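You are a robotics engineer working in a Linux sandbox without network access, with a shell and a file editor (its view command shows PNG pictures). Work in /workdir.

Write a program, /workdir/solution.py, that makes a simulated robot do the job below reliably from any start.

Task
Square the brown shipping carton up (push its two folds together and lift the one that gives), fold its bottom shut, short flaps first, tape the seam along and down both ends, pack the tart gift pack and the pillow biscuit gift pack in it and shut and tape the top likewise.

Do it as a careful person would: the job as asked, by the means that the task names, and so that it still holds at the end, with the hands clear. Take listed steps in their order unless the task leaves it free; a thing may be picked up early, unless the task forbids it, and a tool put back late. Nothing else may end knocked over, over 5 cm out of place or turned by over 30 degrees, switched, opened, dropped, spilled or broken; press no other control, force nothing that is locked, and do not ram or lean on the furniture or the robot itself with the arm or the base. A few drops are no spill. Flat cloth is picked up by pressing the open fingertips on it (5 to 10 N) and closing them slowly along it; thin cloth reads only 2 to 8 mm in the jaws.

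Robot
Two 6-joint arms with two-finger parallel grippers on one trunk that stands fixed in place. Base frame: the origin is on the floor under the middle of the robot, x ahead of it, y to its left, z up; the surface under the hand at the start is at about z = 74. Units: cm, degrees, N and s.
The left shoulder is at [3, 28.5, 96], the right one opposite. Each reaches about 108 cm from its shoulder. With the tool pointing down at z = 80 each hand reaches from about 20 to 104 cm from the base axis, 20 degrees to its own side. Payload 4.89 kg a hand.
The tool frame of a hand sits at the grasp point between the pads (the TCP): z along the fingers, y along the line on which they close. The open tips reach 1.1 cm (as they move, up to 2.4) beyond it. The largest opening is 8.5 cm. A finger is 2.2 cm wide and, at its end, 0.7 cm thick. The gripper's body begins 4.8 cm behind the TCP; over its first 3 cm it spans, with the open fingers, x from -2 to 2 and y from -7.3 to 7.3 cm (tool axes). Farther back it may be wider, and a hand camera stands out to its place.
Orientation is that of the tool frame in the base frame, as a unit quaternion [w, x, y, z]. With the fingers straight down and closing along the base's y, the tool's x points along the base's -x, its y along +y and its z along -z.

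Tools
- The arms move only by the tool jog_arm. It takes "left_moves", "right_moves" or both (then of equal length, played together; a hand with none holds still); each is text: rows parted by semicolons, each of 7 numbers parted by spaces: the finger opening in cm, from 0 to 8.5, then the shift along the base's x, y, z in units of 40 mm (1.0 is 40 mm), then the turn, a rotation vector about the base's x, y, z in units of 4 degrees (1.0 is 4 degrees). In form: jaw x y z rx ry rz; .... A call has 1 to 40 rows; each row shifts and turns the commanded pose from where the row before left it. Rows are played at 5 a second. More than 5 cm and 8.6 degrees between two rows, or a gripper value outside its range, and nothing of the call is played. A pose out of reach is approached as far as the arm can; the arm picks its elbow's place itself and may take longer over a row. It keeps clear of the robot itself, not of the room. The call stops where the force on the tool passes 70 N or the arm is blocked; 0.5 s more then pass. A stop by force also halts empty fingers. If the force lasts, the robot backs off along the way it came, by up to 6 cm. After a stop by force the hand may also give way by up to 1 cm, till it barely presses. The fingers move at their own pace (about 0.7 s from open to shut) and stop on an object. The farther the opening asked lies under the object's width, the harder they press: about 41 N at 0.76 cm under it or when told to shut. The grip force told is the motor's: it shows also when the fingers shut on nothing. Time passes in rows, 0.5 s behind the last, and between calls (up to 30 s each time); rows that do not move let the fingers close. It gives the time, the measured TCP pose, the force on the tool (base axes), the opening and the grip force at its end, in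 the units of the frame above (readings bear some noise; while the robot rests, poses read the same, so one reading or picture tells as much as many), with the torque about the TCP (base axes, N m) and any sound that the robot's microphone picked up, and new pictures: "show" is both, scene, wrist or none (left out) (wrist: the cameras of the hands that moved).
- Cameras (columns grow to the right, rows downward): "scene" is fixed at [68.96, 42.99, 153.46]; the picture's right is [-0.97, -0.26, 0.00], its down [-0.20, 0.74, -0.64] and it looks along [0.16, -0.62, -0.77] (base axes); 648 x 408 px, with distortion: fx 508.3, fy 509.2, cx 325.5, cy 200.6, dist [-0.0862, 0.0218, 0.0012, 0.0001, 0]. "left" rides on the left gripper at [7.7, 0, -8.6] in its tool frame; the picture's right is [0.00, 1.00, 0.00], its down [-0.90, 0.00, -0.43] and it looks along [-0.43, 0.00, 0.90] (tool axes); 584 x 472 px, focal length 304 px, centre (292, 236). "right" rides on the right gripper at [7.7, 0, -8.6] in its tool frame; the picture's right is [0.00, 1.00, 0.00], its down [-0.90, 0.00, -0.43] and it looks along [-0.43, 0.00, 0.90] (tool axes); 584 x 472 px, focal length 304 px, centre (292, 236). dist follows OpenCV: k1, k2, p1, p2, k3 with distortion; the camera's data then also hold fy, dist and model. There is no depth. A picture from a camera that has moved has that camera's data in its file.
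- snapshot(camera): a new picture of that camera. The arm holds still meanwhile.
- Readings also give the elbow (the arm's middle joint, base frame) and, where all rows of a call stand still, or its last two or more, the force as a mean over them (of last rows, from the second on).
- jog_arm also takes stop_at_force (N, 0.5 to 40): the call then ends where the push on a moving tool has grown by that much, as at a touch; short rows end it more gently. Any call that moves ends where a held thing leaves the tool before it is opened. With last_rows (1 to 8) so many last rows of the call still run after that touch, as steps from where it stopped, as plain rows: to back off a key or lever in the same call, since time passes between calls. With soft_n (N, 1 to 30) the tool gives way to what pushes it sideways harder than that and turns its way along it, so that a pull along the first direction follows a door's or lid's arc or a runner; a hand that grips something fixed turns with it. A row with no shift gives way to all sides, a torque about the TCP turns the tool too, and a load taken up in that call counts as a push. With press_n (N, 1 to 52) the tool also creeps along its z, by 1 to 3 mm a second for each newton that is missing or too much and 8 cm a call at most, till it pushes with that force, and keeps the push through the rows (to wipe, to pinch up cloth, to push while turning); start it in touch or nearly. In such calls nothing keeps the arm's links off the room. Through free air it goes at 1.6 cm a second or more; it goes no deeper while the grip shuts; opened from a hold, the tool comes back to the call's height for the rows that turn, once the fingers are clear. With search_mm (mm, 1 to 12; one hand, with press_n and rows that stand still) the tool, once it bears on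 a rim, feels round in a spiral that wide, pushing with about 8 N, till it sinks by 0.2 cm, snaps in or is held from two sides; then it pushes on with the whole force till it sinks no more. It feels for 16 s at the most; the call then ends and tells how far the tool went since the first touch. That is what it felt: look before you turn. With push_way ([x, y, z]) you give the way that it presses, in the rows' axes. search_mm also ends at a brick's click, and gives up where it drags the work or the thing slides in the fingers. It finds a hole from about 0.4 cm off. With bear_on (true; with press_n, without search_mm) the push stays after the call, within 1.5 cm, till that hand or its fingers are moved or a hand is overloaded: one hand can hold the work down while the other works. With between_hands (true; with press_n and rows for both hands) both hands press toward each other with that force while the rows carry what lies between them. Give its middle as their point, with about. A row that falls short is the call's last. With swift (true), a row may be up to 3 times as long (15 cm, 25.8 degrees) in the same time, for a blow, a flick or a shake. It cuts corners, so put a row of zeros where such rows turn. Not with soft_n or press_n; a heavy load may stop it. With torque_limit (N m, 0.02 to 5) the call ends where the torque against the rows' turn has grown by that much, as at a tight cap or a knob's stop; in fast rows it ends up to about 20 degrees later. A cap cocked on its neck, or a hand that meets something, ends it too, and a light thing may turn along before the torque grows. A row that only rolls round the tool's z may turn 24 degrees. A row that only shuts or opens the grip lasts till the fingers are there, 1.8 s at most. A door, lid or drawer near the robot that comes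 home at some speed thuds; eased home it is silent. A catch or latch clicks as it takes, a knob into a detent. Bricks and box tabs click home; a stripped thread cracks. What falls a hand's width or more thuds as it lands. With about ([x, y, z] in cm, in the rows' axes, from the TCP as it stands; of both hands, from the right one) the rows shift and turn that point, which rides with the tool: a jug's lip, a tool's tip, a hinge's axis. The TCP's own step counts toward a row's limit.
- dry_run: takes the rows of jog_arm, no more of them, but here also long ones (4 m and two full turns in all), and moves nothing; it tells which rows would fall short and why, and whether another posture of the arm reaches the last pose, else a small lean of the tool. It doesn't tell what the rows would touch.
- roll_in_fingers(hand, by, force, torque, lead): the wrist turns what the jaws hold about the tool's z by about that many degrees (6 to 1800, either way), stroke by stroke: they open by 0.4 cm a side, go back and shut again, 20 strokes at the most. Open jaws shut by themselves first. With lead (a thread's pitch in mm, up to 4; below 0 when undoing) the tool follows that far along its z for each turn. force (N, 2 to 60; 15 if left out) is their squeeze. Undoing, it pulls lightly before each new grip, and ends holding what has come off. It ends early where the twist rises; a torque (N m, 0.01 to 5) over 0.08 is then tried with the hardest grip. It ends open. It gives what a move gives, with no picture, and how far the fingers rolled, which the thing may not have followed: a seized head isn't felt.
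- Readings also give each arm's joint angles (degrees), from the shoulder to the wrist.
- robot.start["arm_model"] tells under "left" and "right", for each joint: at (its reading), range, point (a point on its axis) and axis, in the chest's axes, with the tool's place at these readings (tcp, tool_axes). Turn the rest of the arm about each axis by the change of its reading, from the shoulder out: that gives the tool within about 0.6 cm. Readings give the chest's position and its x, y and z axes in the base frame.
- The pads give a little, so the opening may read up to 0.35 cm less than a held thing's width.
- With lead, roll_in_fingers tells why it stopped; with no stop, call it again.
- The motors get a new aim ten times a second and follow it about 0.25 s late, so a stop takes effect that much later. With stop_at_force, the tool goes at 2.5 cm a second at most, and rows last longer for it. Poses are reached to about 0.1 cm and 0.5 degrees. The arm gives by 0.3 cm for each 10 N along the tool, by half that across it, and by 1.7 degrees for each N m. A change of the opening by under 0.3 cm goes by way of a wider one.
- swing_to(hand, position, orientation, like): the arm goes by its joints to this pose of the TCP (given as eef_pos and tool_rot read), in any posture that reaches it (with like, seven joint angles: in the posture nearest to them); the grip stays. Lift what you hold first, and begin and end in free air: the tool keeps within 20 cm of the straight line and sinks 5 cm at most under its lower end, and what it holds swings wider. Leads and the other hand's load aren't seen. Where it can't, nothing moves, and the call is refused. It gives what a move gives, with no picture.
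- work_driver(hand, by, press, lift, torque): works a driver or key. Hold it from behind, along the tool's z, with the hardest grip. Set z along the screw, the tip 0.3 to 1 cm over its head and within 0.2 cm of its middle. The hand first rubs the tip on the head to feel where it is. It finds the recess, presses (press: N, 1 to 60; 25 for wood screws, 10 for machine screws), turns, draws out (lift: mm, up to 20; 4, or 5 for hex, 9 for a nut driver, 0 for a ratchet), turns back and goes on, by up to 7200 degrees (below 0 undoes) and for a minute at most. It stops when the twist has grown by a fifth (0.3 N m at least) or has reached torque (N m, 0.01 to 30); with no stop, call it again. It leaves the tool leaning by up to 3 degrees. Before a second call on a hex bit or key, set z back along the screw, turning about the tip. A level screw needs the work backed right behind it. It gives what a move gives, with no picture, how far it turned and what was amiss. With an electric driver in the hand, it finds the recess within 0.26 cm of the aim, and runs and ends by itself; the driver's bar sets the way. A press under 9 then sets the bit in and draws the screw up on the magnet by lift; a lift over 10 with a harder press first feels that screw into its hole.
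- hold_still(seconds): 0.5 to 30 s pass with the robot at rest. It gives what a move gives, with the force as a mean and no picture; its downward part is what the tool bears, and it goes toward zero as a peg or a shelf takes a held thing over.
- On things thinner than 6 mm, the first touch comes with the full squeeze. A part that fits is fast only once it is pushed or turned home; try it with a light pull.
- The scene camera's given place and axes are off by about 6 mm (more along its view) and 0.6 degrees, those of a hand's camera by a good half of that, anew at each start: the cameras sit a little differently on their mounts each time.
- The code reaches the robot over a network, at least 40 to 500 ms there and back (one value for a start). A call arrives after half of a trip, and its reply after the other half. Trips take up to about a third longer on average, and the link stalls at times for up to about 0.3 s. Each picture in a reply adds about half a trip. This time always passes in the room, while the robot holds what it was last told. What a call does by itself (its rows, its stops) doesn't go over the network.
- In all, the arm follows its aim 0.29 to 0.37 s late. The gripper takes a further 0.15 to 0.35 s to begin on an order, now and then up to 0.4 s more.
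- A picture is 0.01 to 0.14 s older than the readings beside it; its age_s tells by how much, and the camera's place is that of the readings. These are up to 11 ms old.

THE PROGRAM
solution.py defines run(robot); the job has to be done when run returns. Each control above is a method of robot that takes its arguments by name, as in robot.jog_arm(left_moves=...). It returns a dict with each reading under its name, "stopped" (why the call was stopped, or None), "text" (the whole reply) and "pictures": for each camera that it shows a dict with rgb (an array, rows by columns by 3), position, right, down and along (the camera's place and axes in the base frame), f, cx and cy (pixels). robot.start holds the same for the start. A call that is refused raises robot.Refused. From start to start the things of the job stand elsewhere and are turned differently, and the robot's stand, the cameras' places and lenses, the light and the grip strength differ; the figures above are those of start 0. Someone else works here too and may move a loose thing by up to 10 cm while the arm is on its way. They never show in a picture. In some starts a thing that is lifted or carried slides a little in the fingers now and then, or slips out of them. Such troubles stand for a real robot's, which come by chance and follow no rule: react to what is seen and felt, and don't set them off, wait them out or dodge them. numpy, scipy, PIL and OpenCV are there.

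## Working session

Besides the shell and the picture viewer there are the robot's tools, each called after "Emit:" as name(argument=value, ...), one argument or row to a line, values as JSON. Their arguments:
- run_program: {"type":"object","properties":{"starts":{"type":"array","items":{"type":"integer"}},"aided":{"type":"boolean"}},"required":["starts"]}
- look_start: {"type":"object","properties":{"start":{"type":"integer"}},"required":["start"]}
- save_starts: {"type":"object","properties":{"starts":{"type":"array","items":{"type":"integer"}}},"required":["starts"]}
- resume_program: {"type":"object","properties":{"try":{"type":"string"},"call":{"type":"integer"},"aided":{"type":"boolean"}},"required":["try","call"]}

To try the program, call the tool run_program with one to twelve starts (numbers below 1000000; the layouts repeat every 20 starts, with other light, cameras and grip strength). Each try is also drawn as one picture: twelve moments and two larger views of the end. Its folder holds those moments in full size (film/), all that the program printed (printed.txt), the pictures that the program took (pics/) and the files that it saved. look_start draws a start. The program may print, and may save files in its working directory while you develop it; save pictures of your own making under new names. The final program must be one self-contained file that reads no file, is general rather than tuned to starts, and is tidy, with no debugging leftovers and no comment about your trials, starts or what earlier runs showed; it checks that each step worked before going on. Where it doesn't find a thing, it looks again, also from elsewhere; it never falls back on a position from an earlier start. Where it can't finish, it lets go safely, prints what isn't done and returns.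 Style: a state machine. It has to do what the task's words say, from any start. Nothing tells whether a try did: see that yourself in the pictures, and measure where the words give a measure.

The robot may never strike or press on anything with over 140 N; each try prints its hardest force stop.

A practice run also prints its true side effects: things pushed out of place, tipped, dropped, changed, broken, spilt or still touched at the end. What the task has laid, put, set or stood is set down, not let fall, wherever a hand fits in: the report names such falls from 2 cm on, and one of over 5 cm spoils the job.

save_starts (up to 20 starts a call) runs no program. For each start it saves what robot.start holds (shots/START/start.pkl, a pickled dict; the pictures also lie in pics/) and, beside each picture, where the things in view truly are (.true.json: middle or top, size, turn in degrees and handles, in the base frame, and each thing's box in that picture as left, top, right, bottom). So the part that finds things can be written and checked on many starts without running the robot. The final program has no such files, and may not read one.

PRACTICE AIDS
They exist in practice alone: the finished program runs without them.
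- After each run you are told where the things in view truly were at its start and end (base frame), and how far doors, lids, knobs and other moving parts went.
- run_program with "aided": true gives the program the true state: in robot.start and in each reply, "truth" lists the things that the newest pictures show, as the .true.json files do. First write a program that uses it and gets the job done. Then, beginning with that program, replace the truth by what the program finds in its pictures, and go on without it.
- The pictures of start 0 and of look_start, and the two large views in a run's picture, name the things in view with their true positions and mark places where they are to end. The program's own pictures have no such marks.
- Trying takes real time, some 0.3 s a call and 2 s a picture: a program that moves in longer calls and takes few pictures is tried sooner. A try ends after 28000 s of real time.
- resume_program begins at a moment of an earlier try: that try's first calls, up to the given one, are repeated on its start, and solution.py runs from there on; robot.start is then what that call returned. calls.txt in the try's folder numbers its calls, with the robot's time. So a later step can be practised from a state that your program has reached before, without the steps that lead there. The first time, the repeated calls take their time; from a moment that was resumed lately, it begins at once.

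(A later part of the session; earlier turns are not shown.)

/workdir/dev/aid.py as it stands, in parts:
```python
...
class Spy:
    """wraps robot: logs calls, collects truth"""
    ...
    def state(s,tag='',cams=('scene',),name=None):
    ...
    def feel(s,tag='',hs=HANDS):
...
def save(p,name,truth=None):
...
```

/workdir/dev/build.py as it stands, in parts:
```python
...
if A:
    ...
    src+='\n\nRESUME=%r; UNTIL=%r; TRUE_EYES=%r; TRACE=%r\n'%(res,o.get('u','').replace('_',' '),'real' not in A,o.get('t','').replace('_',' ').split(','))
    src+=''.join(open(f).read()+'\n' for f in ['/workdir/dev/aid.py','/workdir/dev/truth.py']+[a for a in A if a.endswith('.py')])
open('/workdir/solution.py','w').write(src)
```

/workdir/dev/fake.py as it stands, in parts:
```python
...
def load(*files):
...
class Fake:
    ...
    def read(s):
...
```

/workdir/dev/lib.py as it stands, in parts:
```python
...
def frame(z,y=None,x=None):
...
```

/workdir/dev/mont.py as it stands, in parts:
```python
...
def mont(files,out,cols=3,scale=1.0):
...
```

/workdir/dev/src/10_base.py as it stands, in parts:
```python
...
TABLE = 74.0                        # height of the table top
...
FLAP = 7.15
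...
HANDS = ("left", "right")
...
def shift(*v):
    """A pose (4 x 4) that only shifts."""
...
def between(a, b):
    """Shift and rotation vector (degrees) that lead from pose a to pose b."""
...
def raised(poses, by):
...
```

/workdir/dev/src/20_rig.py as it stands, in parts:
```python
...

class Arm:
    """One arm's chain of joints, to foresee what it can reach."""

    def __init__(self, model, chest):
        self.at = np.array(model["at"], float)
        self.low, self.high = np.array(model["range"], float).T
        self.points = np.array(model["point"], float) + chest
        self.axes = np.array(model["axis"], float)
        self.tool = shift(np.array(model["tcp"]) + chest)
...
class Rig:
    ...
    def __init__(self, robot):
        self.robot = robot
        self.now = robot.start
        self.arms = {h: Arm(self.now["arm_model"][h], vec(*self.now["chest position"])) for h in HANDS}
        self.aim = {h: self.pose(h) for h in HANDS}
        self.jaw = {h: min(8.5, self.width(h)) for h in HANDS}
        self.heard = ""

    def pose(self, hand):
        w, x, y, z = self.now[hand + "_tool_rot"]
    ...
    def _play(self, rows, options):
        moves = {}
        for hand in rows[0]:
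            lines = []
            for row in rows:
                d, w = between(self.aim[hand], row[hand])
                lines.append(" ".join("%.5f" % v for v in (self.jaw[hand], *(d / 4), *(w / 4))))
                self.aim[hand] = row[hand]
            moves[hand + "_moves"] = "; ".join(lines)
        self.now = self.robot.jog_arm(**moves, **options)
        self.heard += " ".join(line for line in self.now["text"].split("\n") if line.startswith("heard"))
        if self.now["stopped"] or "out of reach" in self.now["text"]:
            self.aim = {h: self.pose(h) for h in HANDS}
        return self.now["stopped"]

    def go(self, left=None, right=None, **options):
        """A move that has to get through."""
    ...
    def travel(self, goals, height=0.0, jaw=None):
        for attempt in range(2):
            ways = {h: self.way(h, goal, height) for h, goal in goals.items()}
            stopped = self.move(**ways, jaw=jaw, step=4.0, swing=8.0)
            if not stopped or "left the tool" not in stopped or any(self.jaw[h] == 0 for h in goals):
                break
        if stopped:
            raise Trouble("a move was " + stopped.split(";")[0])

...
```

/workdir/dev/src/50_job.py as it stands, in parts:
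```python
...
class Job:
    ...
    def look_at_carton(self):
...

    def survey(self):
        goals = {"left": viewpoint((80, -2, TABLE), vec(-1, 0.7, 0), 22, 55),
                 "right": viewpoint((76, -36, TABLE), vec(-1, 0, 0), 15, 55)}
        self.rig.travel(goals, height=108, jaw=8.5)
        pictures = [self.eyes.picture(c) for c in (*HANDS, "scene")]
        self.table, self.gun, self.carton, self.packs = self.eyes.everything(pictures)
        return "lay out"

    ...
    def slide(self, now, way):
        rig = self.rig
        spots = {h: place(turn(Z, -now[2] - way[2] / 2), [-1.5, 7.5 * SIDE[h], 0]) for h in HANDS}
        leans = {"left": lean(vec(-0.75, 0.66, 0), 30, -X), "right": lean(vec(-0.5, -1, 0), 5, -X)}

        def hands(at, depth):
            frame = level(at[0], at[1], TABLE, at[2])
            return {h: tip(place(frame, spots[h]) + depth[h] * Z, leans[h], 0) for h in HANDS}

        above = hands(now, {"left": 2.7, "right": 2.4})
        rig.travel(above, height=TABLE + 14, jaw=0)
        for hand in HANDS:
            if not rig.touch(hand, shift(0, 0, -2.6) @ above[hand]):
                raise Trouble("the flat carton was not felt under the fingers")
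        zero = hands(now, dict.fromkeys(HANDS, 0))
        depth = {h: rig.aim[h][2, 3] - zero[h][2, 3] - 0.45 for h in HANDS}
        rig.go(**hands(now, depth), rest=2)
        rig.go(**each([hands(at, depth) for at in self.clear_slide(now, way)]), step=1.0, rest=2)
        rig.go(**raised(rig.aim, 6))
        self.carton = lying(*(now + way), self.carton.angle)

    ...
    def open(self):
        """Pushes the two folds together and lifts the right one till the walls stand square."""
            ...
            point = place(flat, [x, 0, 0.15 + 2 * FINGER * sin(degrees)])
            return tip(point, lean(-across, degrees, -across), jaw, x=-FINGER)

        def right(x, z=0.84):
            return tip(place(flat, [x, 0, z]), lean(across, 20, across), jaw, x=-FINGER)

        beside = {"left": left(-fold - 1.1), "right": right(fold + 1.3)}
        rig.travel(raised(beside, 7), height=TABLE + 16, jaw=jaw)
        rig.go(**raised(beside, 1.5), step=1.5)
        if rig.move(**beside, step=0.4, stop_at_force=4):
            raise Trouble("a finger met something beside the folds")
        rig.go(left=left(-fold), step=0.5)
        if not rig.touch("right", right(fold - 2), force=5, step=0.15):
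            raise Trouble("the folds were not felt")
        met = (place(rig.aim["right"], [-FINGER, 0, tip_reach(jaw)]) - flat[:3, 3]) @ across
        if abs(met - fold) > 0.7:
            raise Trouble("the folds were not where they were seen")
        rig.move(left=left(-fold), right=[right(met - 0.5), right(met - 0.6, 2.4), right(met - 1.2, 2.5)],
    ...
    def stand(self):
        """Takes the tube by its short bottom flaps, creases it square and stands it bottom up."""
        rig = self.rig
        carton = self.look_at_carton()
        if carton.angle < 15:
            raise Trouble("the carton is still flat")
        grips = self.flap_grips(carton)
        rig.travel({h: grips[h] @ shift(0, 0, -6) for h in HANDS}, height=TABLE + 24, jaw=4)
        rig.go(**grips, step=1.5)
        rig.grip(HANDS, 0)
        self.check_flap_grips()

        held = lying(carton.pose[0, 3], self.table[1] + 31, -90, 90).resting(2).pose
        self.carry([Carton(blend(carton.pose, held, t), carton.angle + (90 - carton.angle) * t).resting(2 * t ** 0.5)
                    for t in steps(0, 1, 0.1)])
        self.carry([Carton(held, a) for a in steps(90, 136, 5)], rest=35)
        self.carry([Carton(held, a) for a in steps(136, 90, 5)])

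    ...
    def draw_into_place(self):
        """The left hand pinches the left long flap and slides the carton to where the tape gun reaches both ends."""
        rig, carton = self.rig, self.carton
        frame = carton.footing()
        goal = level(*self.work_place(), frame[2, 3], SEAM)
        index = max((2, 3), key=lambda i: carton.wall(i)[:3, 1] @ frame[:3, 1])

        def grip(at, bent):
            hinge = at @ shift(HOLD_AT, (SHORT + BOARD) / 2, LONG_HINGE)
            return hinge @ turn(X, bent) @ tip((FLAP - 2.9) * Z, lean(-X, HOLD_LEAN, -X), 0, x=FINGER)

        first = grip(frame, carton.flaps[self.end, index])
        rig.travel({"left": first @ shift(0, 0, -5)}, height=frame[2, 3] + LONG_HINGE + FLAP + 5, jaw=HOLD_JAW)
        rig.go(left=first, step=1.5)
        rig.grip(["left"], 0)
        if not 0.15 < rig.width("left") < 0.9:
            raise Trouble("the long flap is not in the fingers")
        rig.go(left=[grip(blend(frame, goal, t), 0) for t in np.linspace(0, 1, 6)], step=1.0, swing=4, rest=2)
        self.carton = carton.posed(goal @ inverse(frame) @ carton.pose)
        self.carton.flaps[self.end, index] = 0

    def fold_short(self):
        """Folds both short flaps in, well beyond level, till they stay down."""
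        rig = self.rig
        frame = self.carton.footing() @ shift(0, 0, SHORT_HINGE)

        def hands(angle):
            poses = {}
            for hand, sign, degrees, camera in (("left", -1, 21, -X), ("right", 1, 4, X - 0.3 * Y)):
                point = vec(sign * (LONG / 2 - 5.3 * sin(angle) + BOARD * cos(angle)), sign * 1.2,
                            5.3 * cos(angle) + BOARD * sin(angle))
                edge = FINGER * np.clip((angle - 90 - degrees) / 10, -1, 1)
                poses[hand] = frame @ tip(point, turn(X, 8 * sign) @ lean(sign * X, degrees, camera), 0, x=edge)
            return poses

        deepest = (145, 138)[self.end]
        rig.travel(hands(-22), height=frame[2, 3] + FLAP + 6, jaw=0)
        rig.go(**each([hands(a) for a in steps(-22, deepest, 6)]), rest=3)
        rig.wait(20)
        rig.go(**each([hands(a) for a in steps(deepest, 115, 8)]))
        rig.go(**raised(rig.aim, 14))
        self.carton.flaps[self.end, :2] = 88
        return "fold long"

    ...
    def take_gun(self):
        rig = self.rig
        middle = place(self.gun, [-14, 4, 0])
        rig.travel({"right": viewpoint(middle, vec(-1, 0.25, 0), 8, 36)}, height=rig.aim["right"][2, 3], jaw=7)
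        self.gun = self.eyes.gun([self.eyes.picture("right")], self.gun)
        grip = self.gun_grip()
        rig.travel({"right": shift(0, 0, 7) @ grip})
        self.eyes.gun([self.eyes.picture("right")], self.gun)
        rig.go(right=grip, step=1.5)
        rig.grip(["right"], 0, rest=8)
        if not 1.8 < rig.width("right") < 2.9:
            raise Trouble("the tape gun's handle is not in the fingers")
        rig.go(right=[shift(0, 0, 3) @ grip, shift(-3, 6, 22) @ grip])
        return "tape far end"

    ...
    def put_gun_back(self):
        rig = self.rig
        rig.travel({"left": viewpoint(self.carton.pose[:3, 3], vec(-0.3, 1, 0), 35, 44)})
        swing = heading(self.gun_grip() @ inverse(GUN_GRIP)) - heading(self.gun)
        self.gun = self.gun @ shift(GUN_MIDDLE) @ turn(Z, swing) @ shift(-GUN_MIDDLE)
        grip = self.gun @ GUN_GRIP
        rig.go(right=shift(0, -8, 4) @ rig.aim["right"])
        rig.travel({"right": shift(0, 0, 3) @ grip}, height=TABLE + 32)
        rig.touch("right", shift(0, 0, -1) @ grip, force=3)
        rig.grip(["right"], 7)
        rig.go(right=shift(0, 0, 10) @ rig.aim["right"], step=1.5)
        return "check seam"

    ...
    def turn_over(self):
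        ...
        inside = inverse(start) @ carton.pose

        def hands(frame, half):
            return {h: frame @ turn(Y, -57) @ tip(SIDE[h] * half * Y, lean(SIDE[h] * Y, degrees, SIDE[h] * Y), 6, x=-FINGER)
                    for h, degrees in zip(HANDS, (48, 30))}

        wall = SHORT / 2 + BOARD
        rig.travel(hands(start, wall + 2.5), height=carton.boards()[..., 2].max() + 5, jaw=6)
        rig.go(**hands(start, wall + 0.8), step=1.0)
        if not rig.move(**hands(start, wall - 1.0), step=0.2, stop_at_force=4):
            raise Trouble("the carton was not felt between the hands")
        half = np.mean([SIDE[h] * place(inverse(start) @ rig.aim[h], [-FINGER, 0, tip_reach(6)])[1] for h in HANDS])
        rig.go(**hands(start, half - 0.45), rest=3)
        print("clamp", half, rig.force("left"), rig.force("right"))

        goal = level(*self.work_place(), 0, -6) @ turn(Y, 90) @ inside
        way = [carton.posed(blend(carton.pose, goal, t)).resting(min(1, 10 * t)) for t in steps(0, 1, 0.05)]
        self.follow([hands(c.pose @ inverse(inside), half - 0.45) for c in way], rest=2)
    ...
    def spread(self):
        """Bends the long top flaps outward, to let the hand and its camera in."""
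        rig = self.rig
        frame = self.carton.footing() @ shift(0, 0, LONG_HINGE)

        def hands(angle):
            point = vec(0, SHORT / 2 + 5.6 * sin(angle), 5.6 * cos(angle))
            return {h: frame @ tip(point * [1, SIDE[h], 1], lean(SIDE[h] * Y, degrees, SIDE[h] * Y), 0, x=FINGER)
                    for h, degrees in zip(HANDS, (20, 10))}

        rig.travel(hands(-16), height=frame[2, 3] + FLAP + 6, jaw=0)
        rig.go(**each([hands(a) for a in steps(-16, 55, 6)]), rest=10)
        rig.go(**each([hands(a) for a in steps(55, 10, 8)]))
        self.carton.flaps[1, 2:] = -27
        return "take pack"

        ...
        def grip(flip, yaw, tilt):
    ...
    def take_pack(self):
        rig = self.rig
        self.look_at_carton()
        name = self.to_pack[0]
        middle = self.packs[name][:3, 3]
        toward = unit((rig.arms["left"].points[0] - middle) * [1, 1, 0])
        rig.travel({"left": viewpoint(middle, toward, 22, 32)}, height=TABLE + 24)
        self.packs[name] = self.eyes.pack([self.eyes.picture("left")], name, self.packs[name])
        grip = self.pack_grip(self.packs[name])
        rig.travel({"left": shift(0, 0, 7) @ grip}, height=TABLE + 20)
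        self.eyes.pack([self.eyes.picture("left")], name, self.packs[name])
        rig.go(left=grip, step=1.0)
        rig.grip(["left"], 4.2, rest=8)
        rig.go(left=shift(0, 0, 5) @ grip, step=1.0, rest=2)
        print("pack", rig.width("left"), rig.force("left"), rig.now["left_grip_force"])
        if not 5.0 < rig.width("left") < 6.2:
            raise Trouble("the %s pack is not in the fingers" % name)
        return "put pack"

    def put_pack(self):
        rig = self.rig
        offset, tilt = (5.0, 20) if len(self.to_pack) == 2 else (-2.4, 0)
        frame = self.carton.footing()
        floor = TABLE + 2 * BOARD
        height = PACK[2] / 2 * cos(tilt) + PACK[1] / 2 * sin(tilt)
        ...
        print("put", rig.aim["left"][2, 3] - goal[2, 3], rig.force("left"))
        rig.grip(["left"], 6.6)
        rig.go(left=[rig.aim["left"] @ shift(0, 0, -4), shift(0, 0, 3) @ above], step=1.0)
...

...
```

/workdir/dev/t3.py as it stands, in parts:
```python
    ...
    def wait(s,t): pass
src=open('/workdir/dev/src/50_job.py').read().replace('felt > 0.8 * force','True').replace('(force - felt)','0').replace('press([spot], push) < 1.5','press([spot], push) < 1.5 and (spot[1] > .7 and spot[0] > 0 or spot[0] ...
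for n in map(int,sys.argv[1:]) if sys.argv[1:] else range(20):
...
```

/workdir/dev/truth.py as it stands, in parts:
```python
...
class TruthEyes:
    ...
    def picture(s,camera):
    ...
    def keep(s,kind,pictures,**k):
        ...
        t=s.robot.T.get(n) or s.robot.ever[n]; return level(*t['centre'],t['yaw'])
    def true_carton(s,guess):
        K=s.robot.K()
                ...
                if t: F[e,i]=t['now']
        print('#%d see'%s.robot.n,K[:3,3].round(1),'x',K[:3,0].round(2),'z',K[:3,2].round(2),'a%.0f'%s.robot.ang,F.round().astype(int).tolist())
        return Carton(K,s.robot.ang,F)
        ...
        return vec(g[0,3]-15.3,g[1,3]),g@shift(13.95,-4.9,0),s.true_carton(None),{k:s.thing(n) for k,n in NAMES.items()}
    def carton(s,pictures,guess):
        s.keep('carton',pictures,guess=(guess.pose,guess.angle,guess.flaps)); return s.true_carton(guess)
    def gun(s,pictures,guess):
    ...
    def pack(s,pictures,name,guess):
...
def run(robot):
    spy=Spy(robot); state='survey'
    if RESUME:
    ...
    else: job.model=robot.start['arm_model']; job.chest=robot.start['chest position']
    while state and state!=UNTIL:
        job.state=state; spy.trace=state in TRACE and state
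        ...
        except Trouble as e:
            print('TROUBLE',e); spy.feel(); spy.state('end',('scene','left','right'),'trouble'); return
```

```bash
cd /workdir/dev; python3 - <<'E'
s=open('src/20_rig.py').read()
s=s.replace('''class Arm:''','''class Dropped(Trouble):
    """A held thing has left the fingers."""


class Moved(Trouble):
    """A thing is no longer where it was seen."""


class Arm:''')
s=s.replace('''        self.heard = ""

''','''        self.holds = dict.fromkeys(HANDS)       # what each hand carries
        self.heard = ""

''')
s=s.replace('''        return self.now["stopped"]

''','''        stopped = self.now["stopped"]
        for hand in HANDS:
            if self.holds[hand] and stopped and "left the tool" in stopped and hand + " hand" in stopped:
                thing, self.holds[hand] = self.holds[hand], None
                raise Dropped("the %s has left the fingers" % thing)
        return stopped

''')
s=s.replace('''            if not stopped or "left the tool" not in stopped or any(self.jaw[h] == 0 for h in goals):''','''            if not stopped or "left the tool" not in stopped:''')
open('src/20_rig.py','w').write(s)

s=open('src/50_job.py').read()
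s=s.replace('''    def survey(self):''','''    def glance(self, hands=HANDS):
        """Makes sure from close by that the carton is still where it was seen."""
        seen = self.eyes.carton([self.eyes.picture(h) for h in hands], self.carton, close=True)
        d, w = between(self.carton.pose, seen.pose)
        if np.linalg.norm(d) > 1.2 or np.linalg.norm(w) > 6:
            self.carton = seen
            raise Moved("the carton has been moved")

    def survey(self):''')
s=s.replace('''        rig.travel(above, height=TABLE + 14, jaw=0)
''','''        rig.travel(above, height=TABLE + 14, jaw=0)
        self.glance()
''')
s=s.replace('''        rig.go(**raised(beside, 1.5), step=1.5)
''','''        rig.go(**raised(beside, 3), step=1.5)
        self.glance()
        rig.go(**raised(beside, 1.5), step=1.5)
''')
s=s.replace('''height=TABLE + 24, jaw=4)
''','''height=TABLE + 24, jaw=4)
        self.glance()
''')
s=s.replace('''        rig.go(left=first, step=1.5)
''','''        self.glance(["left"])
        rig.go(left=first, step=1.5)
''')
s=s.replace('''        rig.travel(hands(-22), height=frame[2, 3] + FLAP + 6, jaw=0)
''','''        rig.travel(raised(hands(-22), 5), height=frame[2, 3] + FLAP + 6, jaw=0)
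        self.glance()
        rig.go(**hands(-22))
''')
s=s.replace('''        rig.go(**hands(start, wall + 0.8), step=1.0)
''','''        self.glance()
        rig.go(**hands(start, wall + 0.8), step=1.0)
''')
s=s.replace('''        rig.travel(hands(-16), height=frame[2, 3] + FLAP + 6, jaw=0)
''','''        rig.travel(raised(hands(-16), 5), height=frame[2, 3] + FLAP + 6, jaw=0)
        self.glance()
        rig.go(**hands(-16))
''')
s=s.replace('''        self.eyes.gun([self.eyes.picture("right")], self.gun)
        rig.go(right=grip''','''        seen, self.gun = self.gun, self.eyes.gun([self.eyes.picture("right")], self.gun)
        if np.linalg.norm(seen[:3, 3] - self.gun[:3, 3]) > 1.2:
            raise Moved("the tape gun has been moved")
        rig.go(right=grip''')
s=s.replace('''        rig.go(right=[shift(0, 0, 3) @ grip, shift(-3''','''        rig.holds["right"] = "tape gun"
        rig.go(right=[shift(0, 0, 3) @ grip, shift(-3''')
s=s.replace('''        rig.grip(["right"], 7)''','''        rig.holds["right"] = None
        rig.grip(["right"], 7)''')
s=s.replace('''        self.eyes.pack([self.eyes.picture("left")], name, self.packs[name])
        rig.go(left=grip''','''        seen, self.packs[name] = self.packs[name], self.eyes.pack([self.eyes.picture("left")], name, self.packs[name])
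        if np.linalg.norm(seen[:3, 3] - self.packs[name][:3, 3]) > 1.0:
            raise Moved("the %s pack has been moved" % name)
        rig.go(left=grip''')
s=s.replace('''        rig.go(left=shift(0, 0, 5) @ grip, step=1.0, rest=2)
''','''        rig.holds["left"] = name + " pack"
        rig.go(left=shift(0, 0, 5) @ grip, step=1.0, rest=2)
''')
s=s.replace('''        rig.grip(["left"], 6.6)''','''        rig.holds["left"] = None
        rig.grip(["left"], 6.6)''')
open('src/50_job.py','w').write(s)

t=open('truth.py').read()
t=t.replace('''    def carton(s,pictures,guess):
        s.keep('carton',pictures,guess=(guess.pose,guess.angle,guess.flaps)); return s.true_carton(guess)''','''    def carton(s,pictures,guess,close=False):
        s.keep('glance' if close else 'carton',pictures,guess=(guess.pose,guess.angle,guess.flaps)); return s.true_carton(guess,close)''')
t=t.replace("def true_carton(s,guess):","def true_carton(s,guess,close=False):").replace("        print('#%d see'","        if not close: print('#%d see'")
t=t.replace('''            print('TROUBLE',e); spy.feel(); spy.state('end',('scene','left','right'),'trouble'); return''','''            print('TROUBLE',e); spy.feel(); spy.state('end',('scene','left','right'),'trouble%d'%spy.n); n+=1
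            print({k:(t['centre'],t['yaw'],t.get('tilt')) for k,t in spy.T.items() if k[0]!='C' and 'leaf' not in k})
            if n>4: return
            if isinstance(e,Moved):
                if state in('turn over','spread'): job.look_at_carton()
                if state=='open': state='lay out'
                if state=='fold short': state='align'
            elif isinstance(e,Dropped) and 'pack' in state: state='take pack'
            else: return''').replace("spy=Spy(robot); state='survey'","spy=Spy(robot); state='survey'; n=0")
t=t.replace("    while state and state!=UNTIL:","""    import builtins; log=open('log.txt','w'); out=[]
    def say(*a):
        builtins.print(*a,file=log,flush=True); l=' '.join(map(str,a))
        if not l.startswith(('roll','#','held','clamp','pack','put','grip','==')) or 'end:' in l: builtins.print(l[:300])
    globals()['print']=say
    while state and state!=UNTIL:""")
t=t.replace("print('TROUBLE',e)","print('TROUBLE',state,e)")
open('truth.py','w').write(t)
E
python3 build.py dev
```

```text
(no output)
```

Emit:
run_program(
  starts=[0,5,12,22],
  aided=true,
)

```text
start 0: the program crashed; ended at 4 s after 6 calls; force stops 0; side effects: none; picture: runs/025_start0/film.png
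truly, at the start (base frame, cm): brown shipping carton middle [89.2, -16.5, 74.2], turned -124.0 degrees; tart gift pack middle [71.5, 0.3, 75.9], turned 172.0 degrees; brown shipping carton inside top [85.5, -14.0, 81.3], turned -124.0 degrees; pillow biscuit gift pack middle [93.7, 0.8, 75.9], turned -11.0 degrees; brown shipping carton right bottom flap middle [72.9, -26.0, 74.4], turned to -0.0 degrees (shut 90.0, open 0.0); brown shipping carton back bottom flap middle [74.2, -23.3, 75.1], turned to 0.0 degrees (shut 90.0, open 0.0); brown shipping carton right wall middle [79.7, -30.6, 74.4], turned to 2.0 degrees (shut 90.0, open 0.0); brown shipping carton back wall middle [81.4, -28.1, 75.1], turned to 178.0 degrees (shut 90.0, open 0.0); blue tape gun middle [79.3, -49.5, 76.9], turned 2.0 degrees; brown shipping carton back top flap middle [88.6, -32.9, 75.1], turned to 0.0 degrees (shut 90.0, open 0.0); brown shipping carton front bottom flap middle [82.0, -11.7, 74.2], turned to 0.0 degrees (shut 90.0, open 0.0); brown shipping carton left bottom flap middle [84.1, -9.4, 74.8], turned to 0.0 degrees (shut 90.0, open 0.0)
truly, at the end (base frame, cm): brown shipping carton middle [89.2, -16.5, 74.2], turned -124.0 degrees; tart gift pack middle [71.5, 0.3, 75.9], turned 172.0 degrees; brown shipping carton inside top [85.5, -14.0, 81.3], turned -124.0 degrees; pillow biscuit gift pack middle [93.7, 0.8, 75.9], turned -11.0 degrees
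truly, parts that move: brown shipping carton right bottom flap turns from 90 (shut) to 0 (open) degrees: -0 at the start, -0 to -0 on the way, -0 at the end; brown shipping carton back bottom flap turns from 90 (shut) to 0 (open) degrees: 0 at the start, 0 to 0 on the way, 0 at the end; brown shipping carton right wall turns from 90 (shut) to 0 (open) degrees: 2 at the start, 2 to 2 on the way, 2 at the end; brown shipping carton back wall turns from 90 (shut) to 0 (open) degrees: 178 at the start, 178 to 178 on the way, 178 at the end; brown shipping carton back top flap turns from 90 (shut) to 0 (open) degrees: 0 at the start, 0 to 0 on the way, 0 at the end; brown shipping carton front bottom flap turns from 90 (shut) to 0 (open) degrees: 0 at the start, 0 to 0 on the way, 0 at the end; brown shipping carton left bottom flap turns from 90 (shut) to 0 (open) degrees: 0 at the start, 0 to 0 on the way, 0 at the end
Traceback (most recent call last):
  File "solution.py", line 1121, in run
    try: state=getattr(job,state.replace(' ','_'))()
               ~~~~~~~~~~~~~~~~~~~~~~~~~~~~~~~~~~~^^
  File "solution.py", line 494, in survey
    self.table, self.gun, self.carton, self.packs = self.eyes.everything(pictures)
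                                                    ~~~~~~~~~~~~~~~~~~~~^^^^^^^^^^
  File "solution.py", line 1081, in everything
    return vec(g[0,3]-15.3,g[1,3]),g@shift(13.95,-4.9,0),s.true_carton(None),{k:s.thing(n) for k,n in NAMES.items()}
                                                         ~~~~~~~~~~~~~^^^^^^
  File "solution.py", line 1077, in true_carton
    if not close: print('#%d see'%s.robot.n,K[:3,3].round(1),'x',K[:3,0].round(2),'z',K[:3,2].round(2),'a%.0f'%s.robot.ang,F.round().astype(int).tolist())
                                            ~^^^^^^
TypeError: 'NoneType' object is not subscriptable

start 5: the program ran to its end; ended at 145 s after 66 calls; force stops 0; side effects: parcel back bottom is still touched; picture: runs/025_start5/film.png
truly, at the start (base frame, cm): brown shipping carton middle [75.2, -24.7, 74.2], turned -1.0 degrees; tart gift pack middle [70.9, -0.8, 75.9], turned 73.0 degrees; brown shipping carton inside top [75.1, -29.2, 81.3], turned -1.0 degrees; pillow biscuit gift pack middle [88.9, -1.4, 75.9], turned 69.0 degrees; brown shipping carton left bottom flap middle [72.0, -32.9, 74.8], turned to 0.0 degrees (shut 90.0, open 0.0); brown shipping carton front bottom flap middle [75.0, -33.3, 74.2], turned to 0.0 degrees (shut 90.0, open 0.0); brown shipping carton left wall middle [72.2, -24.6, 74.8], turned to 2.0 degrees (shut 90.0, open 0.0); blue tape gun middle [79.4, -54.5, 76.9], turned 2.0 degrees; brown shipping carton left top flap middle [72.4, -16.4, 74.8], turned to 0.0 degrees (shut 90.0, open 0.0); brown shipping carton front top flap middle [75.4, -16.1, 74.2], turned to 0.0 degrees (shut 90.0, open 0.0); brown shipping carton back bottom flap middle [89.0, -33.6, 75.1], turned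 to 0.0 degrees (shut 90.0, open 0.0); brown shipping carton back wall middle [89.2, -25.0, 75.1], turned to 178.0 degrees (shut 90.0, open 0.0); brown shipping carton back top flap middle [89.4, -16.4, 75.1], turned to 0.0 degrees (shut 90.0, open 0.0)
truly, at the end (base frame, cm): brown shipping carton middle [70.1, -21.9, 74.2], turned -92.0 degrees; tart gift pack middle [70.9, -0.8, 75.9], turned 73.0 degrees; brown shipping carton inside top [65.6, -21.8, 81.3], turned -92.0 degrees; pillow biscuit gift pack middle [88.9, -1.4, 75.9], turned 69.0 degrees; brown shipping carton back bottom flap middle [61.0, -35.6, 75.8], turned to 1.6 degrees (shut 90.0, open 0.0); brown shipping carton right bottom flap middle [61.2, -38.6, 74.8], turned to -0.9 degrees (shut 90.0, open 0.0); brown shipping carton left bottom flap middle [62.0, -18.6, 75.2], turned to 0.0 degrees (shut 90.0, open 0.0); brown shipping carton front bottom flap middle [61.5, -21.6, 74.2], turned to 0.1 degrees (shut 90.0, open 0.0); brown shipping carton back wall middle [69.6, -35.9, 75.9], turned to 174.6 degrees (shut 90.0, open 0.0); brown shipping carton left wall middle [70.2, -18.9, 75.2], turned to 5.4 degrees (shut 90.0, open 0.0); brown shipping carton back top flap middle [78.2, -36.2, 75.9], turned to 0.0 degrees (shut 90.0, open 0.0); brown shipping carton left top flap middle [78.4, -19.2, 75.2], turned to 0.3 degrees (shut 90.0, open 0.0); brown shipping carton front top flap middle [78.7, -22.3, 74.2], turned to 0.0 degrees (shut 90.0, open 0.0); blue tape gun middle [79.4, -54.5, 76.9], turned 2.0 degrees
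truly, parts that move: brown shipping carton left bottom flap turns from 90 (shut) to 0 (open) degrees: 0 at the start, 0 to 0 on the way, 0 at the end; brown shipping carton front bottom flap turns from 90 (shut) to 0 (open) degrees: 0 at the start, 0 to 0.1 on the way, 0.1 at the end; brown shipping carton left wall turns from 90 (shut) to 0 (open) degrees: 2 at the start, 2 to 92.9 on the way, 5.4 at the end; brown shipping carton left top flap turns from 90 (shut) to 0 (open) degrees: 0 at the start, 0 to 0.4 on the way, 0.3 at the end; brown shipping carton front top flap turns from 90 (shut) to 0 (open) degrees: 0 at the start, 0 to 0 on the way, 0 at the end; brown shipping carton back bottom flap turns from 90 (shut) to 0 (open) degrees: 0 at the start, 0 to 1.9 on the way, 1.6 at the end; brown shipping carton back wall turns from 90 (shut) to 0 (open) degrees: 178 at the start, 87.1 to 178 on the way, 174.6 at the end; brown shipping carton back top flap turns from 90 (shut) to 0 (open) degrees: 0 at the start, 0 to 0 on the way, 0 at the end
  !59  left hand out of reach, approached as far as the arm can: row 13 (row 13: the arm would meet the robot's body; short by 1.3 cm and 6.0 degrees)
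TROUBLE stand a short flap is not in the fingers
#66 end: ang [5.4] Bb=2 Rb=-1 K [ 69.8 -28.9  75. ] x[-0.04 -1.    0.  ] z[-1.    0.04 -0.  ]
{'tart gift pack': ([70.9, -0.8, 75.9], 73.0, 0), 'pillow biscuit gift pack': ([88.9, -1.4, 75.9], 69.0, 0), 'blue tape gun': ([79.4, -54.5, 76.9], 2.0, 0)}

start 12: the program crashed; ended at 6 s after 5 calls; force stops 0; side effects: none; picture: runs/025_start12/film.png
truly, at the start (base frame, cm): brown shipping carton middle [81.9, -6.7, 74.2], turned -69.0 degrees; tart gift pack middle [64.7, 12.2, 75.9], turned 125.0 degrees; brown shipping carton inside top [77.8, -8.3, 81.3], turned -69.0 degrees; pillow biscuit gift pack middle [91.6, 14.9, 75.9], turned -8.0 degrees; brown shipping carton left bottom flap middle [73.2, -6.9, 74.8], turned to 0.0 degrees (shut 90.0, open 0.0); brown shipping carton front bottom flap middle [73.9, -9.8, 74.2], turned to 0.0 degrees (shut 90.0, open 0.0); brown shipping carton back bottom flap middle [78.9, -22.9, 75.1], turned to 0.0 degrees (shut 90.0, open 0.0); blue tape gun middle [74.4, -39.5, 76.9], turned 2.0 degrees
truly, at the end (base frame, cm): brown shipping carton middle [81.9, -6.7, 74.2], turned -69.0 degrees; tart gift pack middle [64.7, 12.2, 75.9], turned 125.0 degrees; brown shipping carton inside top [77.8, -8.3, 81.3], turned -69.0 degrees; pillow biscuit gift pack middle [91.6, 14.9, 75.9], turned -8.0 degrees; blue tape gun middle [74.4, -39.5, 76.9], turned 2.0 degrees; brown shipping carton left bottom flap middle [73.2, -6.9, 74.8], turned to 0.0 degrees (shut 90.0, open 0.0)
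truly, parts that move: brown shipping carton left bottom flap turns from 90 (shut) to 0 (open) degrees: 0 at the start, 0 to 0 on the way, 0 at the end; brown shipping carton front bottom flap turns from 90 (shut) to 0 (open) degrees: 0 at the start, 0 to 0 on the way, 0 at the end; brown shipping carton back bottom flap turns from 90 (shut) to 0 (open) degrees: 0 at the start, 0 to 0 on the way, 0 at the end
Traceback (most recent call last):
  File "solution.py", line 1121, in run
    try: state=getattr(job,state.replace(' ','_'))()
               ~~~~~~~~~~~~~~~~~~~~~~~~~~~~~~~~~~~^^
  File "solution.py", line 494, in survey
    self.table, self.gun, self.carton, self.packs = self.eyes.everything(pictures)
                                                    ~~~~~~~~~~~~~~~~~~~~^^^^^^^^^^
  File "solution.py", line 1081, in everything
    return vec(g[0,3]-15.3,g[1,3]),g@shift(13.95,-4.9,0),s.true_carton(None),{k:s.thing(n) for k,n in NAMES.items()}
                                                         ~~~~~~~~~~~~~^^^^^^
  File "solution.py", line 1077, in true_carton
    if not close: print('#%d see'%s.robot.n,K[:3,3].round(1),'x',K[:3,0].round(2),'z',K[:3,2].round(2),'a%.0f'%s.robot.ang,F.round().astype(int).tolist())
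                                            ~^^^^^^
TypeError: 'NoneType' object is not subscriptable

start 22: the program ran to its end; ended at 89 s after 43 calls; force stops 0; side effects: parcel back bottom is still touched; picture: runs/025_start22/film.png
truly, at the start (base frame, cm): brown shipping carton middle [65.5, -19.4, 74.2], turned -90.0 degrees; tart gift pack middle [59.0, -0.4, 75.9], turned 1.0 degrees; brown shipping carton inside top [61.0, -19.4, 81.3], turned -90.0 degrees; pillow biscuit gift pack middle [77.1, -0.5, 75.9], turned -107.0 degrees; brown shipping carton back bottom flap middle [56.9, -33.4, 75.1], turned to 0.0 degrees (shut 90.0, open 0.0); brown shipping carton back wall middle [65.5, -33.4, 75.1], turned to 178.0 degrees (shut 90.0, open 0.0); brown shipping carton back top flap middle [74.1, -33.4, 75.1], turned to 0.0 degrees (shut 90.0, open 0.0); blue tape gun middle [64.3, -54.5, 76.9], turned 2.0 degrees; brown shipping carton front bottom flap middle [56.9, -19.4, 74.2], turned to 0.0 degrees (shut 90.0, open 0.0); brown shipping carton left bottom flap middle [57.3, -16.4, 74.8], turned to 0.0 degrees (shut 90.0, open 0.0); brown shipping carton left wall middle [65.5, -16.4, 74.8], turned to 2.0 degrees (shut 90.0, open 0.0); brown shipping carton front top flap middle [74.1, -19.4, 74.2], turned to 0.0 degrees (shut 90.0, open 0.0); brown shipping carton left top flap middle [73.7, -16.4, 74.8], turned to 0.0 degrees (shut 90.0, open 0.0)
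truly, at the end (base frame, cm): brown shipping carton middle [71.6, -20.9, 74.3], turned -95.0 degrees; tart gift pack middle [59.0, -0.4, 75.9], turned 1.0 degrees; brown shipping carton inside top [67.1, -20.6, 81.5], turned -95.0 degrees; pillow biscuit gift pack middle [77.1, -0.5, 75.9], turned -107.0 degrees; brown shipping carton back bottom flap middle [61.7, -34.0, 75.6], turned to 0.5 degrees (shut 90.0, open 0.0); brown shipping carton right bottom flap middle [61.8, -37.1, 74.7], turned to -0.0 degrees (shut 90.0, open 0.0); brown shipping carton left bottom flap middle [63.6, -17.1, 75.3], turned to 0.1 degrees (shut 90.0, open 0.0); brown shipping carton front bottom flap middle [63.0, -20.1, 74.3], turned to 0.3 degrees (shut 90.0, open 0.0); brown shipping carton back wall middle [70.3, -34.8, 75.6], turned to 175.4 degrees (shut 90.0, open 0.0); brown shipping carton left wall middle [71.8, -17.8, 75.3], turned to 4.6 degrees (shut 90.0, open 0.0); blue tape gun middle [64.3, -54.5, 76.9], turned 2.0 degrees; brown shipping carton back top flap middle [78.9, -35.5, 75.7], turned to 0.0 degrees (shut 90.0, open 0.0); brown shipping carton left top flap middle [80.1, -18.6, 75.3], turned to 0.0 degrees (shut 90.0, open 0.0); brown shipping carton front top flap middle [80.2, -21.6, 74.3], turned to 0.1 degrees (shut 90.0, open 0.0); carton leaflet middle [99.9, -26.4, 87.3], turned -90.0 degrees
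truly, parts that move: brown shipping carton back bottom flap turns from 90 (shut) to 0 (open) degrees: 0 at the start, 0 to 0.5 on the way, 0.5 at the end; brown shipping carton back wall turns from 90 (shut) to 0 (open) degrees: 178 at the start, 86.9 to 178 on the way, 175.4 at the end; brown shipping carton back top flap turns from 90 (shut) to 0 (open) degrees: 0 at the start, 0 to 0 on the way, 0 at the end; brown shipping carton front bottom flap turns from 90 (shut) to 0 (open) degrees: 0 at the start, 0 to 0.3 on the way, 0.3 at the end; brown shipping carton left bottom flap turns from 90 (shut) to 0 (open) degrees: 0 at the start, 0 to 0.1 on the way, 0.1 at the end; brown shipping carton left wall turns from 90 (shut) to 0 (open) degrees: 2 at the start, 2 to 93.1 on the way, 4.6 at the end; brown shipping carton front top flap turns from 90 (shut) to 0 (open) degrees: 0 at the start, 0 to 0.1 on the way, 0.1 at the end; brown shipping carton left top flap turns from 90 (shut) to 0 (open) degrees: 0 at the start, 0 to 0 on the way, 0 at the end
  !36  left hand out of reach, approached as far as the arm can: row 13 (row 13: the arm would meet the robot's body; short by 0.9 cm and 4.0 degrees)
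TROUBLE stand a short flap is not in the fingers
#43 end: ang [4.6]  K [ 70.9 -27.8  75. ] x[-0.09 -1.   -0.01] z[-1.    0.09 -0.  ]
{'tart gift pack': ([59.0, -0.4, 75.9], 1.0, 0), 'pillow biscuit gift pack': ([77.1, -0.5, 75.9], -107.0, 0), 'blue tape gun': ([64.3, -54.5, 76.9], 2.0, 0)}
```

```bash
cd /workdir/runs; cat 025_start22/log.txt | cut -c1-250; echo; cat 025_start5/log.txt | cut -c1-200; ls 025_start0 025_start0/pics 025_start22; python3 ../dev/mont.py 3 0.7 025_start0/pics/*.png 025_start12/pics/*.png
```

```text
== survey @0 t0
#4 see [ 65.5 -26.4  74.7] x [-0. -1.  0.] z [-1.  0. -0.] a2 [[0, 0, 0, 0], [0, 0, 0, 0]]
== lay out @4 t3
#7 see [ 65.5 -26.4  74.7] x [-0. -1.  0.] z [-1.  0. -0.] a2 [[0, 0, 0, 0], [0, 0, 0, 0]]
#18 see [ 54.1 -29.9  74.7] x [-0. -1.  0.] z [-1.  0. -0.] a2 [[0, 0, 0, 0], [0, 0, 0, 0]]
== open @18 t31
== stand @32 t70
#35 see [ 69.1 -27.8  79.3] x [ 0. -1.  0.] z [-1. -0. -0.] a45 [[0, 0, 0, 0], [0, 0, 0, 0]]
  !36  left hand out of reach, approached as far as the arm can: row 13 (row 13: the arm would meet the robot's body; short by 0.9 cm and 4.0 degrees)
TROUBLE stand a short flap is not in the fingers
#40  t=87 L p[ 58.4 -18.3  80. ] F[-0.6  0.  -0.1] T[0.   0.   0.01] w0.02 R p[ 58.6 -36.4  77.7] F[-0.1  0.3  0.9] T[ 0.02 -0.01  0.02] w0.00
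#43 end: ang [4.6]  K [ 70.9 -27.8  75. ] x[-0.09 -1.   -0.01] z[-1.    0.09 -0.  ]
{'tart gift pack': ([59.0, -0.4, 75.9], 1.0, 0), 'pillow biscuit gift pack': ([77.1, -0.5, 75.9], -107.0, 0), 'blue tape gun': ([64.3, -54.5, 76.9], 2.0, 0)}

== survey @0 t0
#5 see [ 82.2 -24.9  74.6] x [ 1.   -0.02 -0.  ] z [-0.02 -1.   -0.  ] a2 [[0, 0, 0, 0], [0, 0, 0, 0]]
== lay out @5 t3
#8 see [ 82.2 -24.8  74.6] x [ 1.   -0.02  0.  ] z [-0.02 -1.    0.  ] a2 [[0, 0, 0, 0], [0, 0, 0, 0]]
#19 see [ 68.9 -30.7  74.6] x [ 0.71 -0.7   0.  ] z [-0.7  -0.71 -0.  ] a2 [[0, 0, 0, 1], [0, 0, 0, 0]]
#30 see [ 69.  -31.   74.6] x [ 0.08 -1.    0.  ] z [-1.   -0.08  0.  ] a2 [[0, 0, 0, 0], [0, 0, 0, 0]]
#41 see [ 69.1 -30.2  74.6] x [ 0.03 -1.    0.  ] z [-1.   -0.03 -0.  ] a2 [[0, 0, 0, 0], [0, 0, 0, 0]]
== open @41 t86
== stand @55 t126
#58 see [ 69.  -27.9  79.3] x [ 0.03 -1.   -0.  ] z [-1.   -0.03 -0.  ] a44 [[0, 0, 0, 0], [0, 0, 0, 0]]
  !59  left hand out of reach, approached as far as the arm can: row 13 (row 13: the arm would meet the robot's body; short by 1.3 cm and 6.0 degrees)
TROUBLE stand a short flap is not in the fingers
#63  t=142 L p[ 58.2 -18.6  80. ] F[0.4 0.7 0.1] T[-0.01  0.    0.02] w0.00 R p[ 58.7 -36.8  77.9] F[0.  0.2 0.2] T[0.01 0.07 0.  ] w0.00
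#66 end: ang [5.4] Bb=2 Rb=-1 K [ 69.8 -28.9  75. ] x[-0.04 -1.    0.  ] z[-1.    0.04 -0.  ]
{'tart gift pack': ([70.9, -0.8, 75.9], 73.0, 0), 'pillow biscuit gift pack': ([88.9, -1.4, 75.9], 69.0, 0), 'blue tape gun': ([79.4, -54.5, 76.9], 2.0, 0)}
025_start0:
calls.txt
film
film.png
log.txt
pics
printed.txt
see_004_all.pkl
solution.py

025_start0/pics:
000_left.json
000_left.png
000_right.json
000_right.png
000_scene.json
000_scene.png
002_left.json
002_left.png
003_right.json
003_right.png
004_scene.json
004_scene.png
005_scene.json
005_scene.png
006_scene.json
006_scene.png

025_start22:
calls.txt
film
film.png
log.txt
pics
printed.txt
see_004_all.pkl
see_007_carton.pkl
see_010_glance.pkl
see_018_carton.pkl
see_022_glance.pkl
see_035_carton.pkl
see_038_glance.pkl
solution.py
state_18.pkl
state_32.pkl
state_4.pkl
trouble40_l.pkl
trouble40_l.png
trouble40_r.pkl
trouble40_r.png
trouble40_s.pkl
trouble40_s.png
```

View /workdir/v/m.png

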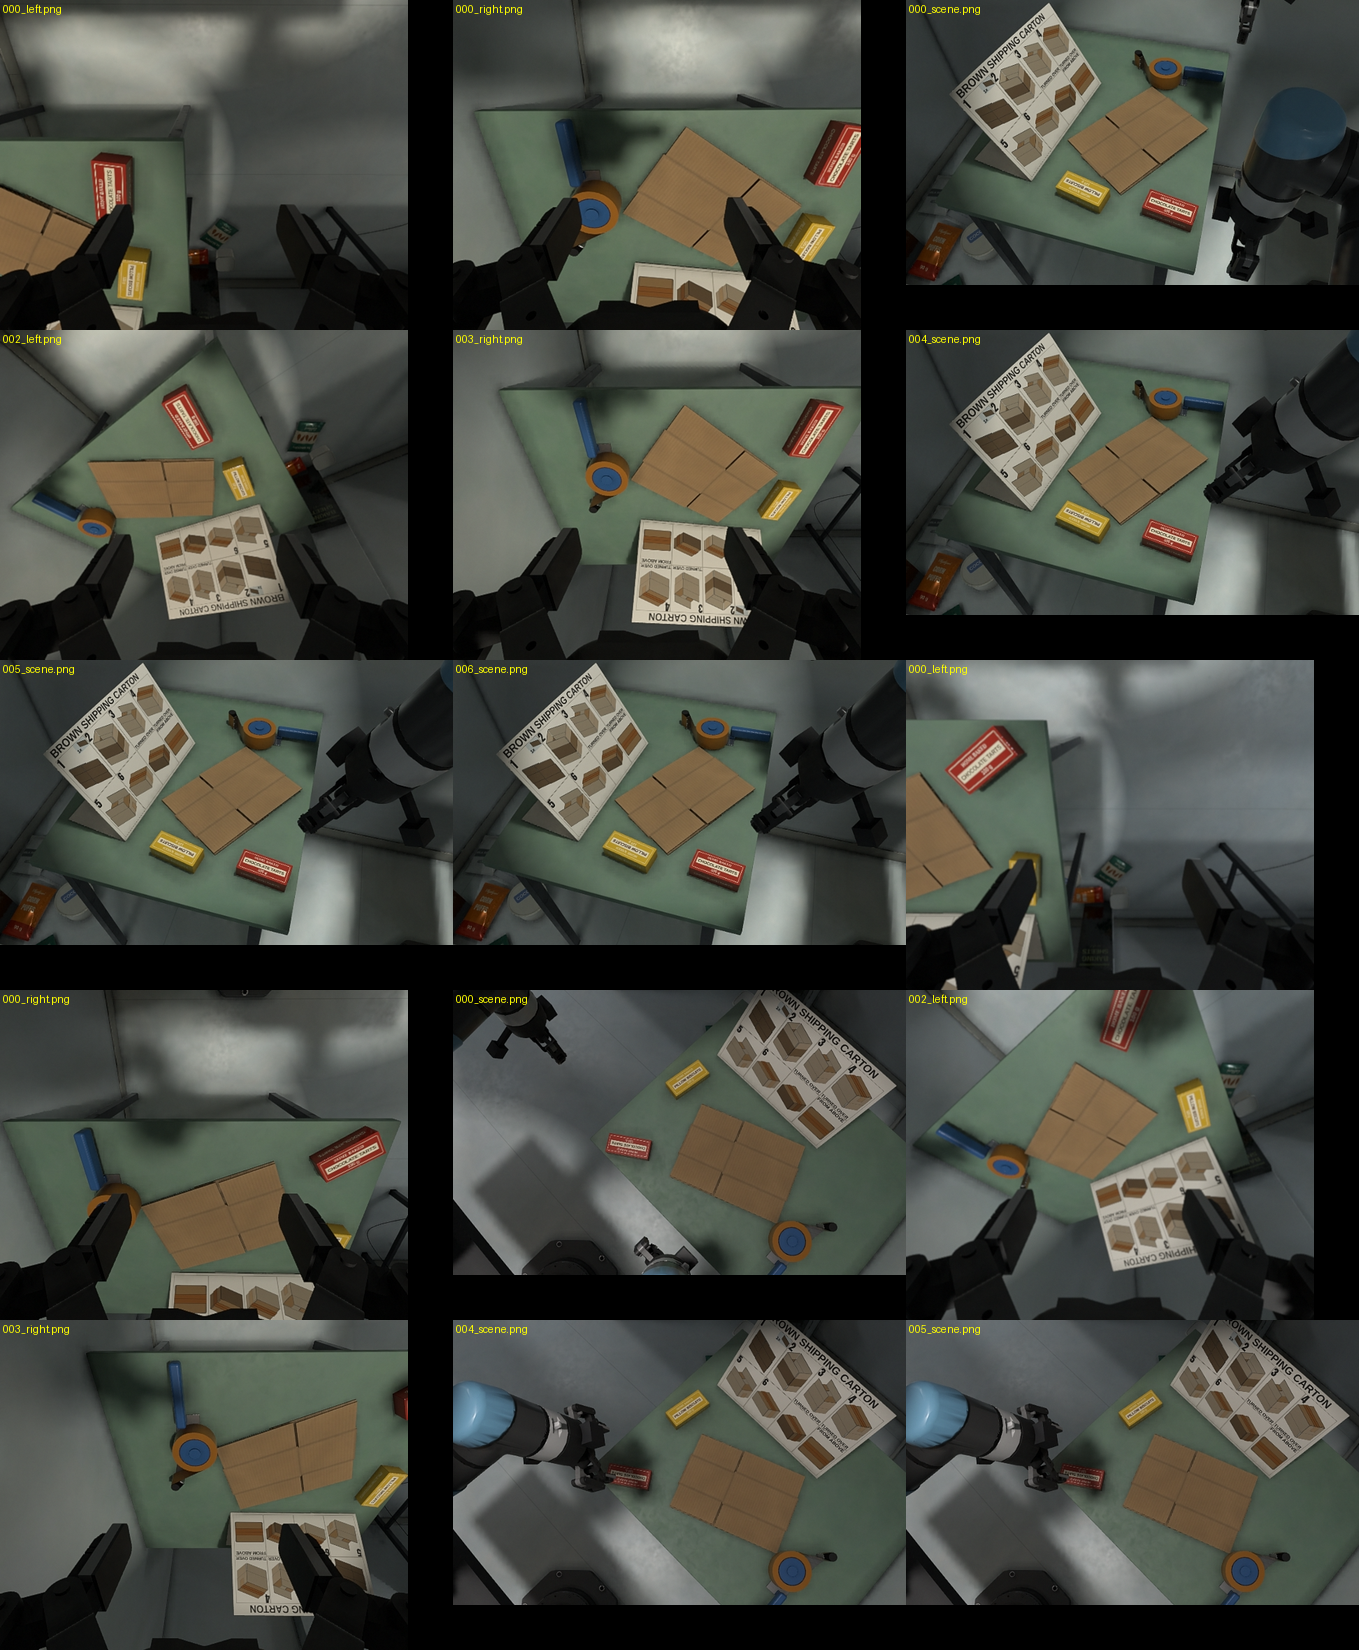

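```bash
cd /workdir; cat > dev/sees.py <<'E'
"""sees.py cols scale see_files... -> v/m.png"""
import pickle,sys,numpy as np
from PIL import Image
sys.path.insert(0,'/workdir/dev')
from mont import mont
out=[]
for f in sys.argv[3:]:
    if f.endswith('.png'): out.append(f); continue
    d=pickle.load(open(f,'rb'))
    for p in d['pictures']:
        o='/workdir/v/%s_%s_%s.png'%(f.split('/')[-2][:3],f.split('/')[-1][4:-4],p['name'][0]); Image.fromarray(np.asarray(p['rgb']).astype('uint8')).save(o); out.append(o)
mont(out,'/workdir/v/m.png',int(sys.argv[1]),float(sys.argv[2]))
E
python3 dev/sees.py 3 0.7 runs/025_start22/see_038*.pkl runs/025_start22/trouble40_*.png runs/025_start22/film/$(ls runs/025_start22/film | sed -n 11p); python3 - <<'E'
import pickle,numpy as np
np.set_printoptions(precision=2,suppress=True)
d=pickle.load(open('/workdir/runs/025_start22/see_038_glance.pkl','rb'))
p=d['pictures'][0]; print(p['joints'],p['tools'],d['guess'])
print([(t['name'][21:],t['centre'],t.get('now')) for t in p['truth']])
E
```

```text
{'left': [57.5, 47.4, 0.0, 64.8, 117.7, 149.1, 29.9], 'right': [-41.8, 5.9, 0.0, 154.4, 200.5, 31.8, 5.5]} {'left': array([[ -0.66,   0.07,   0.75,  54.53],
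       [  0.56,   0.72,   0.42, -20.43],
       [ -0.51,   0.69,  -0.51,  98.54],
       [  0.  ,   0.  ,   0.  ,   1.  ]]), 'right': array([[ -0.57,  -0.  ,   0.82,  53.55],
       [  0.58,   0.71,   0.41, -38.95],
       [ -0.58,   0.71,  -0.4 ,  98.06],
       [  0.  ,   0.  ,   0.  ,   1.  ]])} (array([[  0.  ,  -0.  ,  -1.  ,  69.06],
       [ -1.  ,   0.  ,  -0.  , -27.75],
       [  0.  ,   1.  ,  -0.  ,  79.3 ],
       [  0.  ,   0.  ,   0.  ,   1.  ]]), 44.8, array([[ 0. ,  0. ,  0.3,  0. ],
       [ 0. , -0. ,  0. ,  0. ]]))Traceback (most recent call last):
  File "<stdin>", line 5, in <module>
KeyError: 'centre'
```

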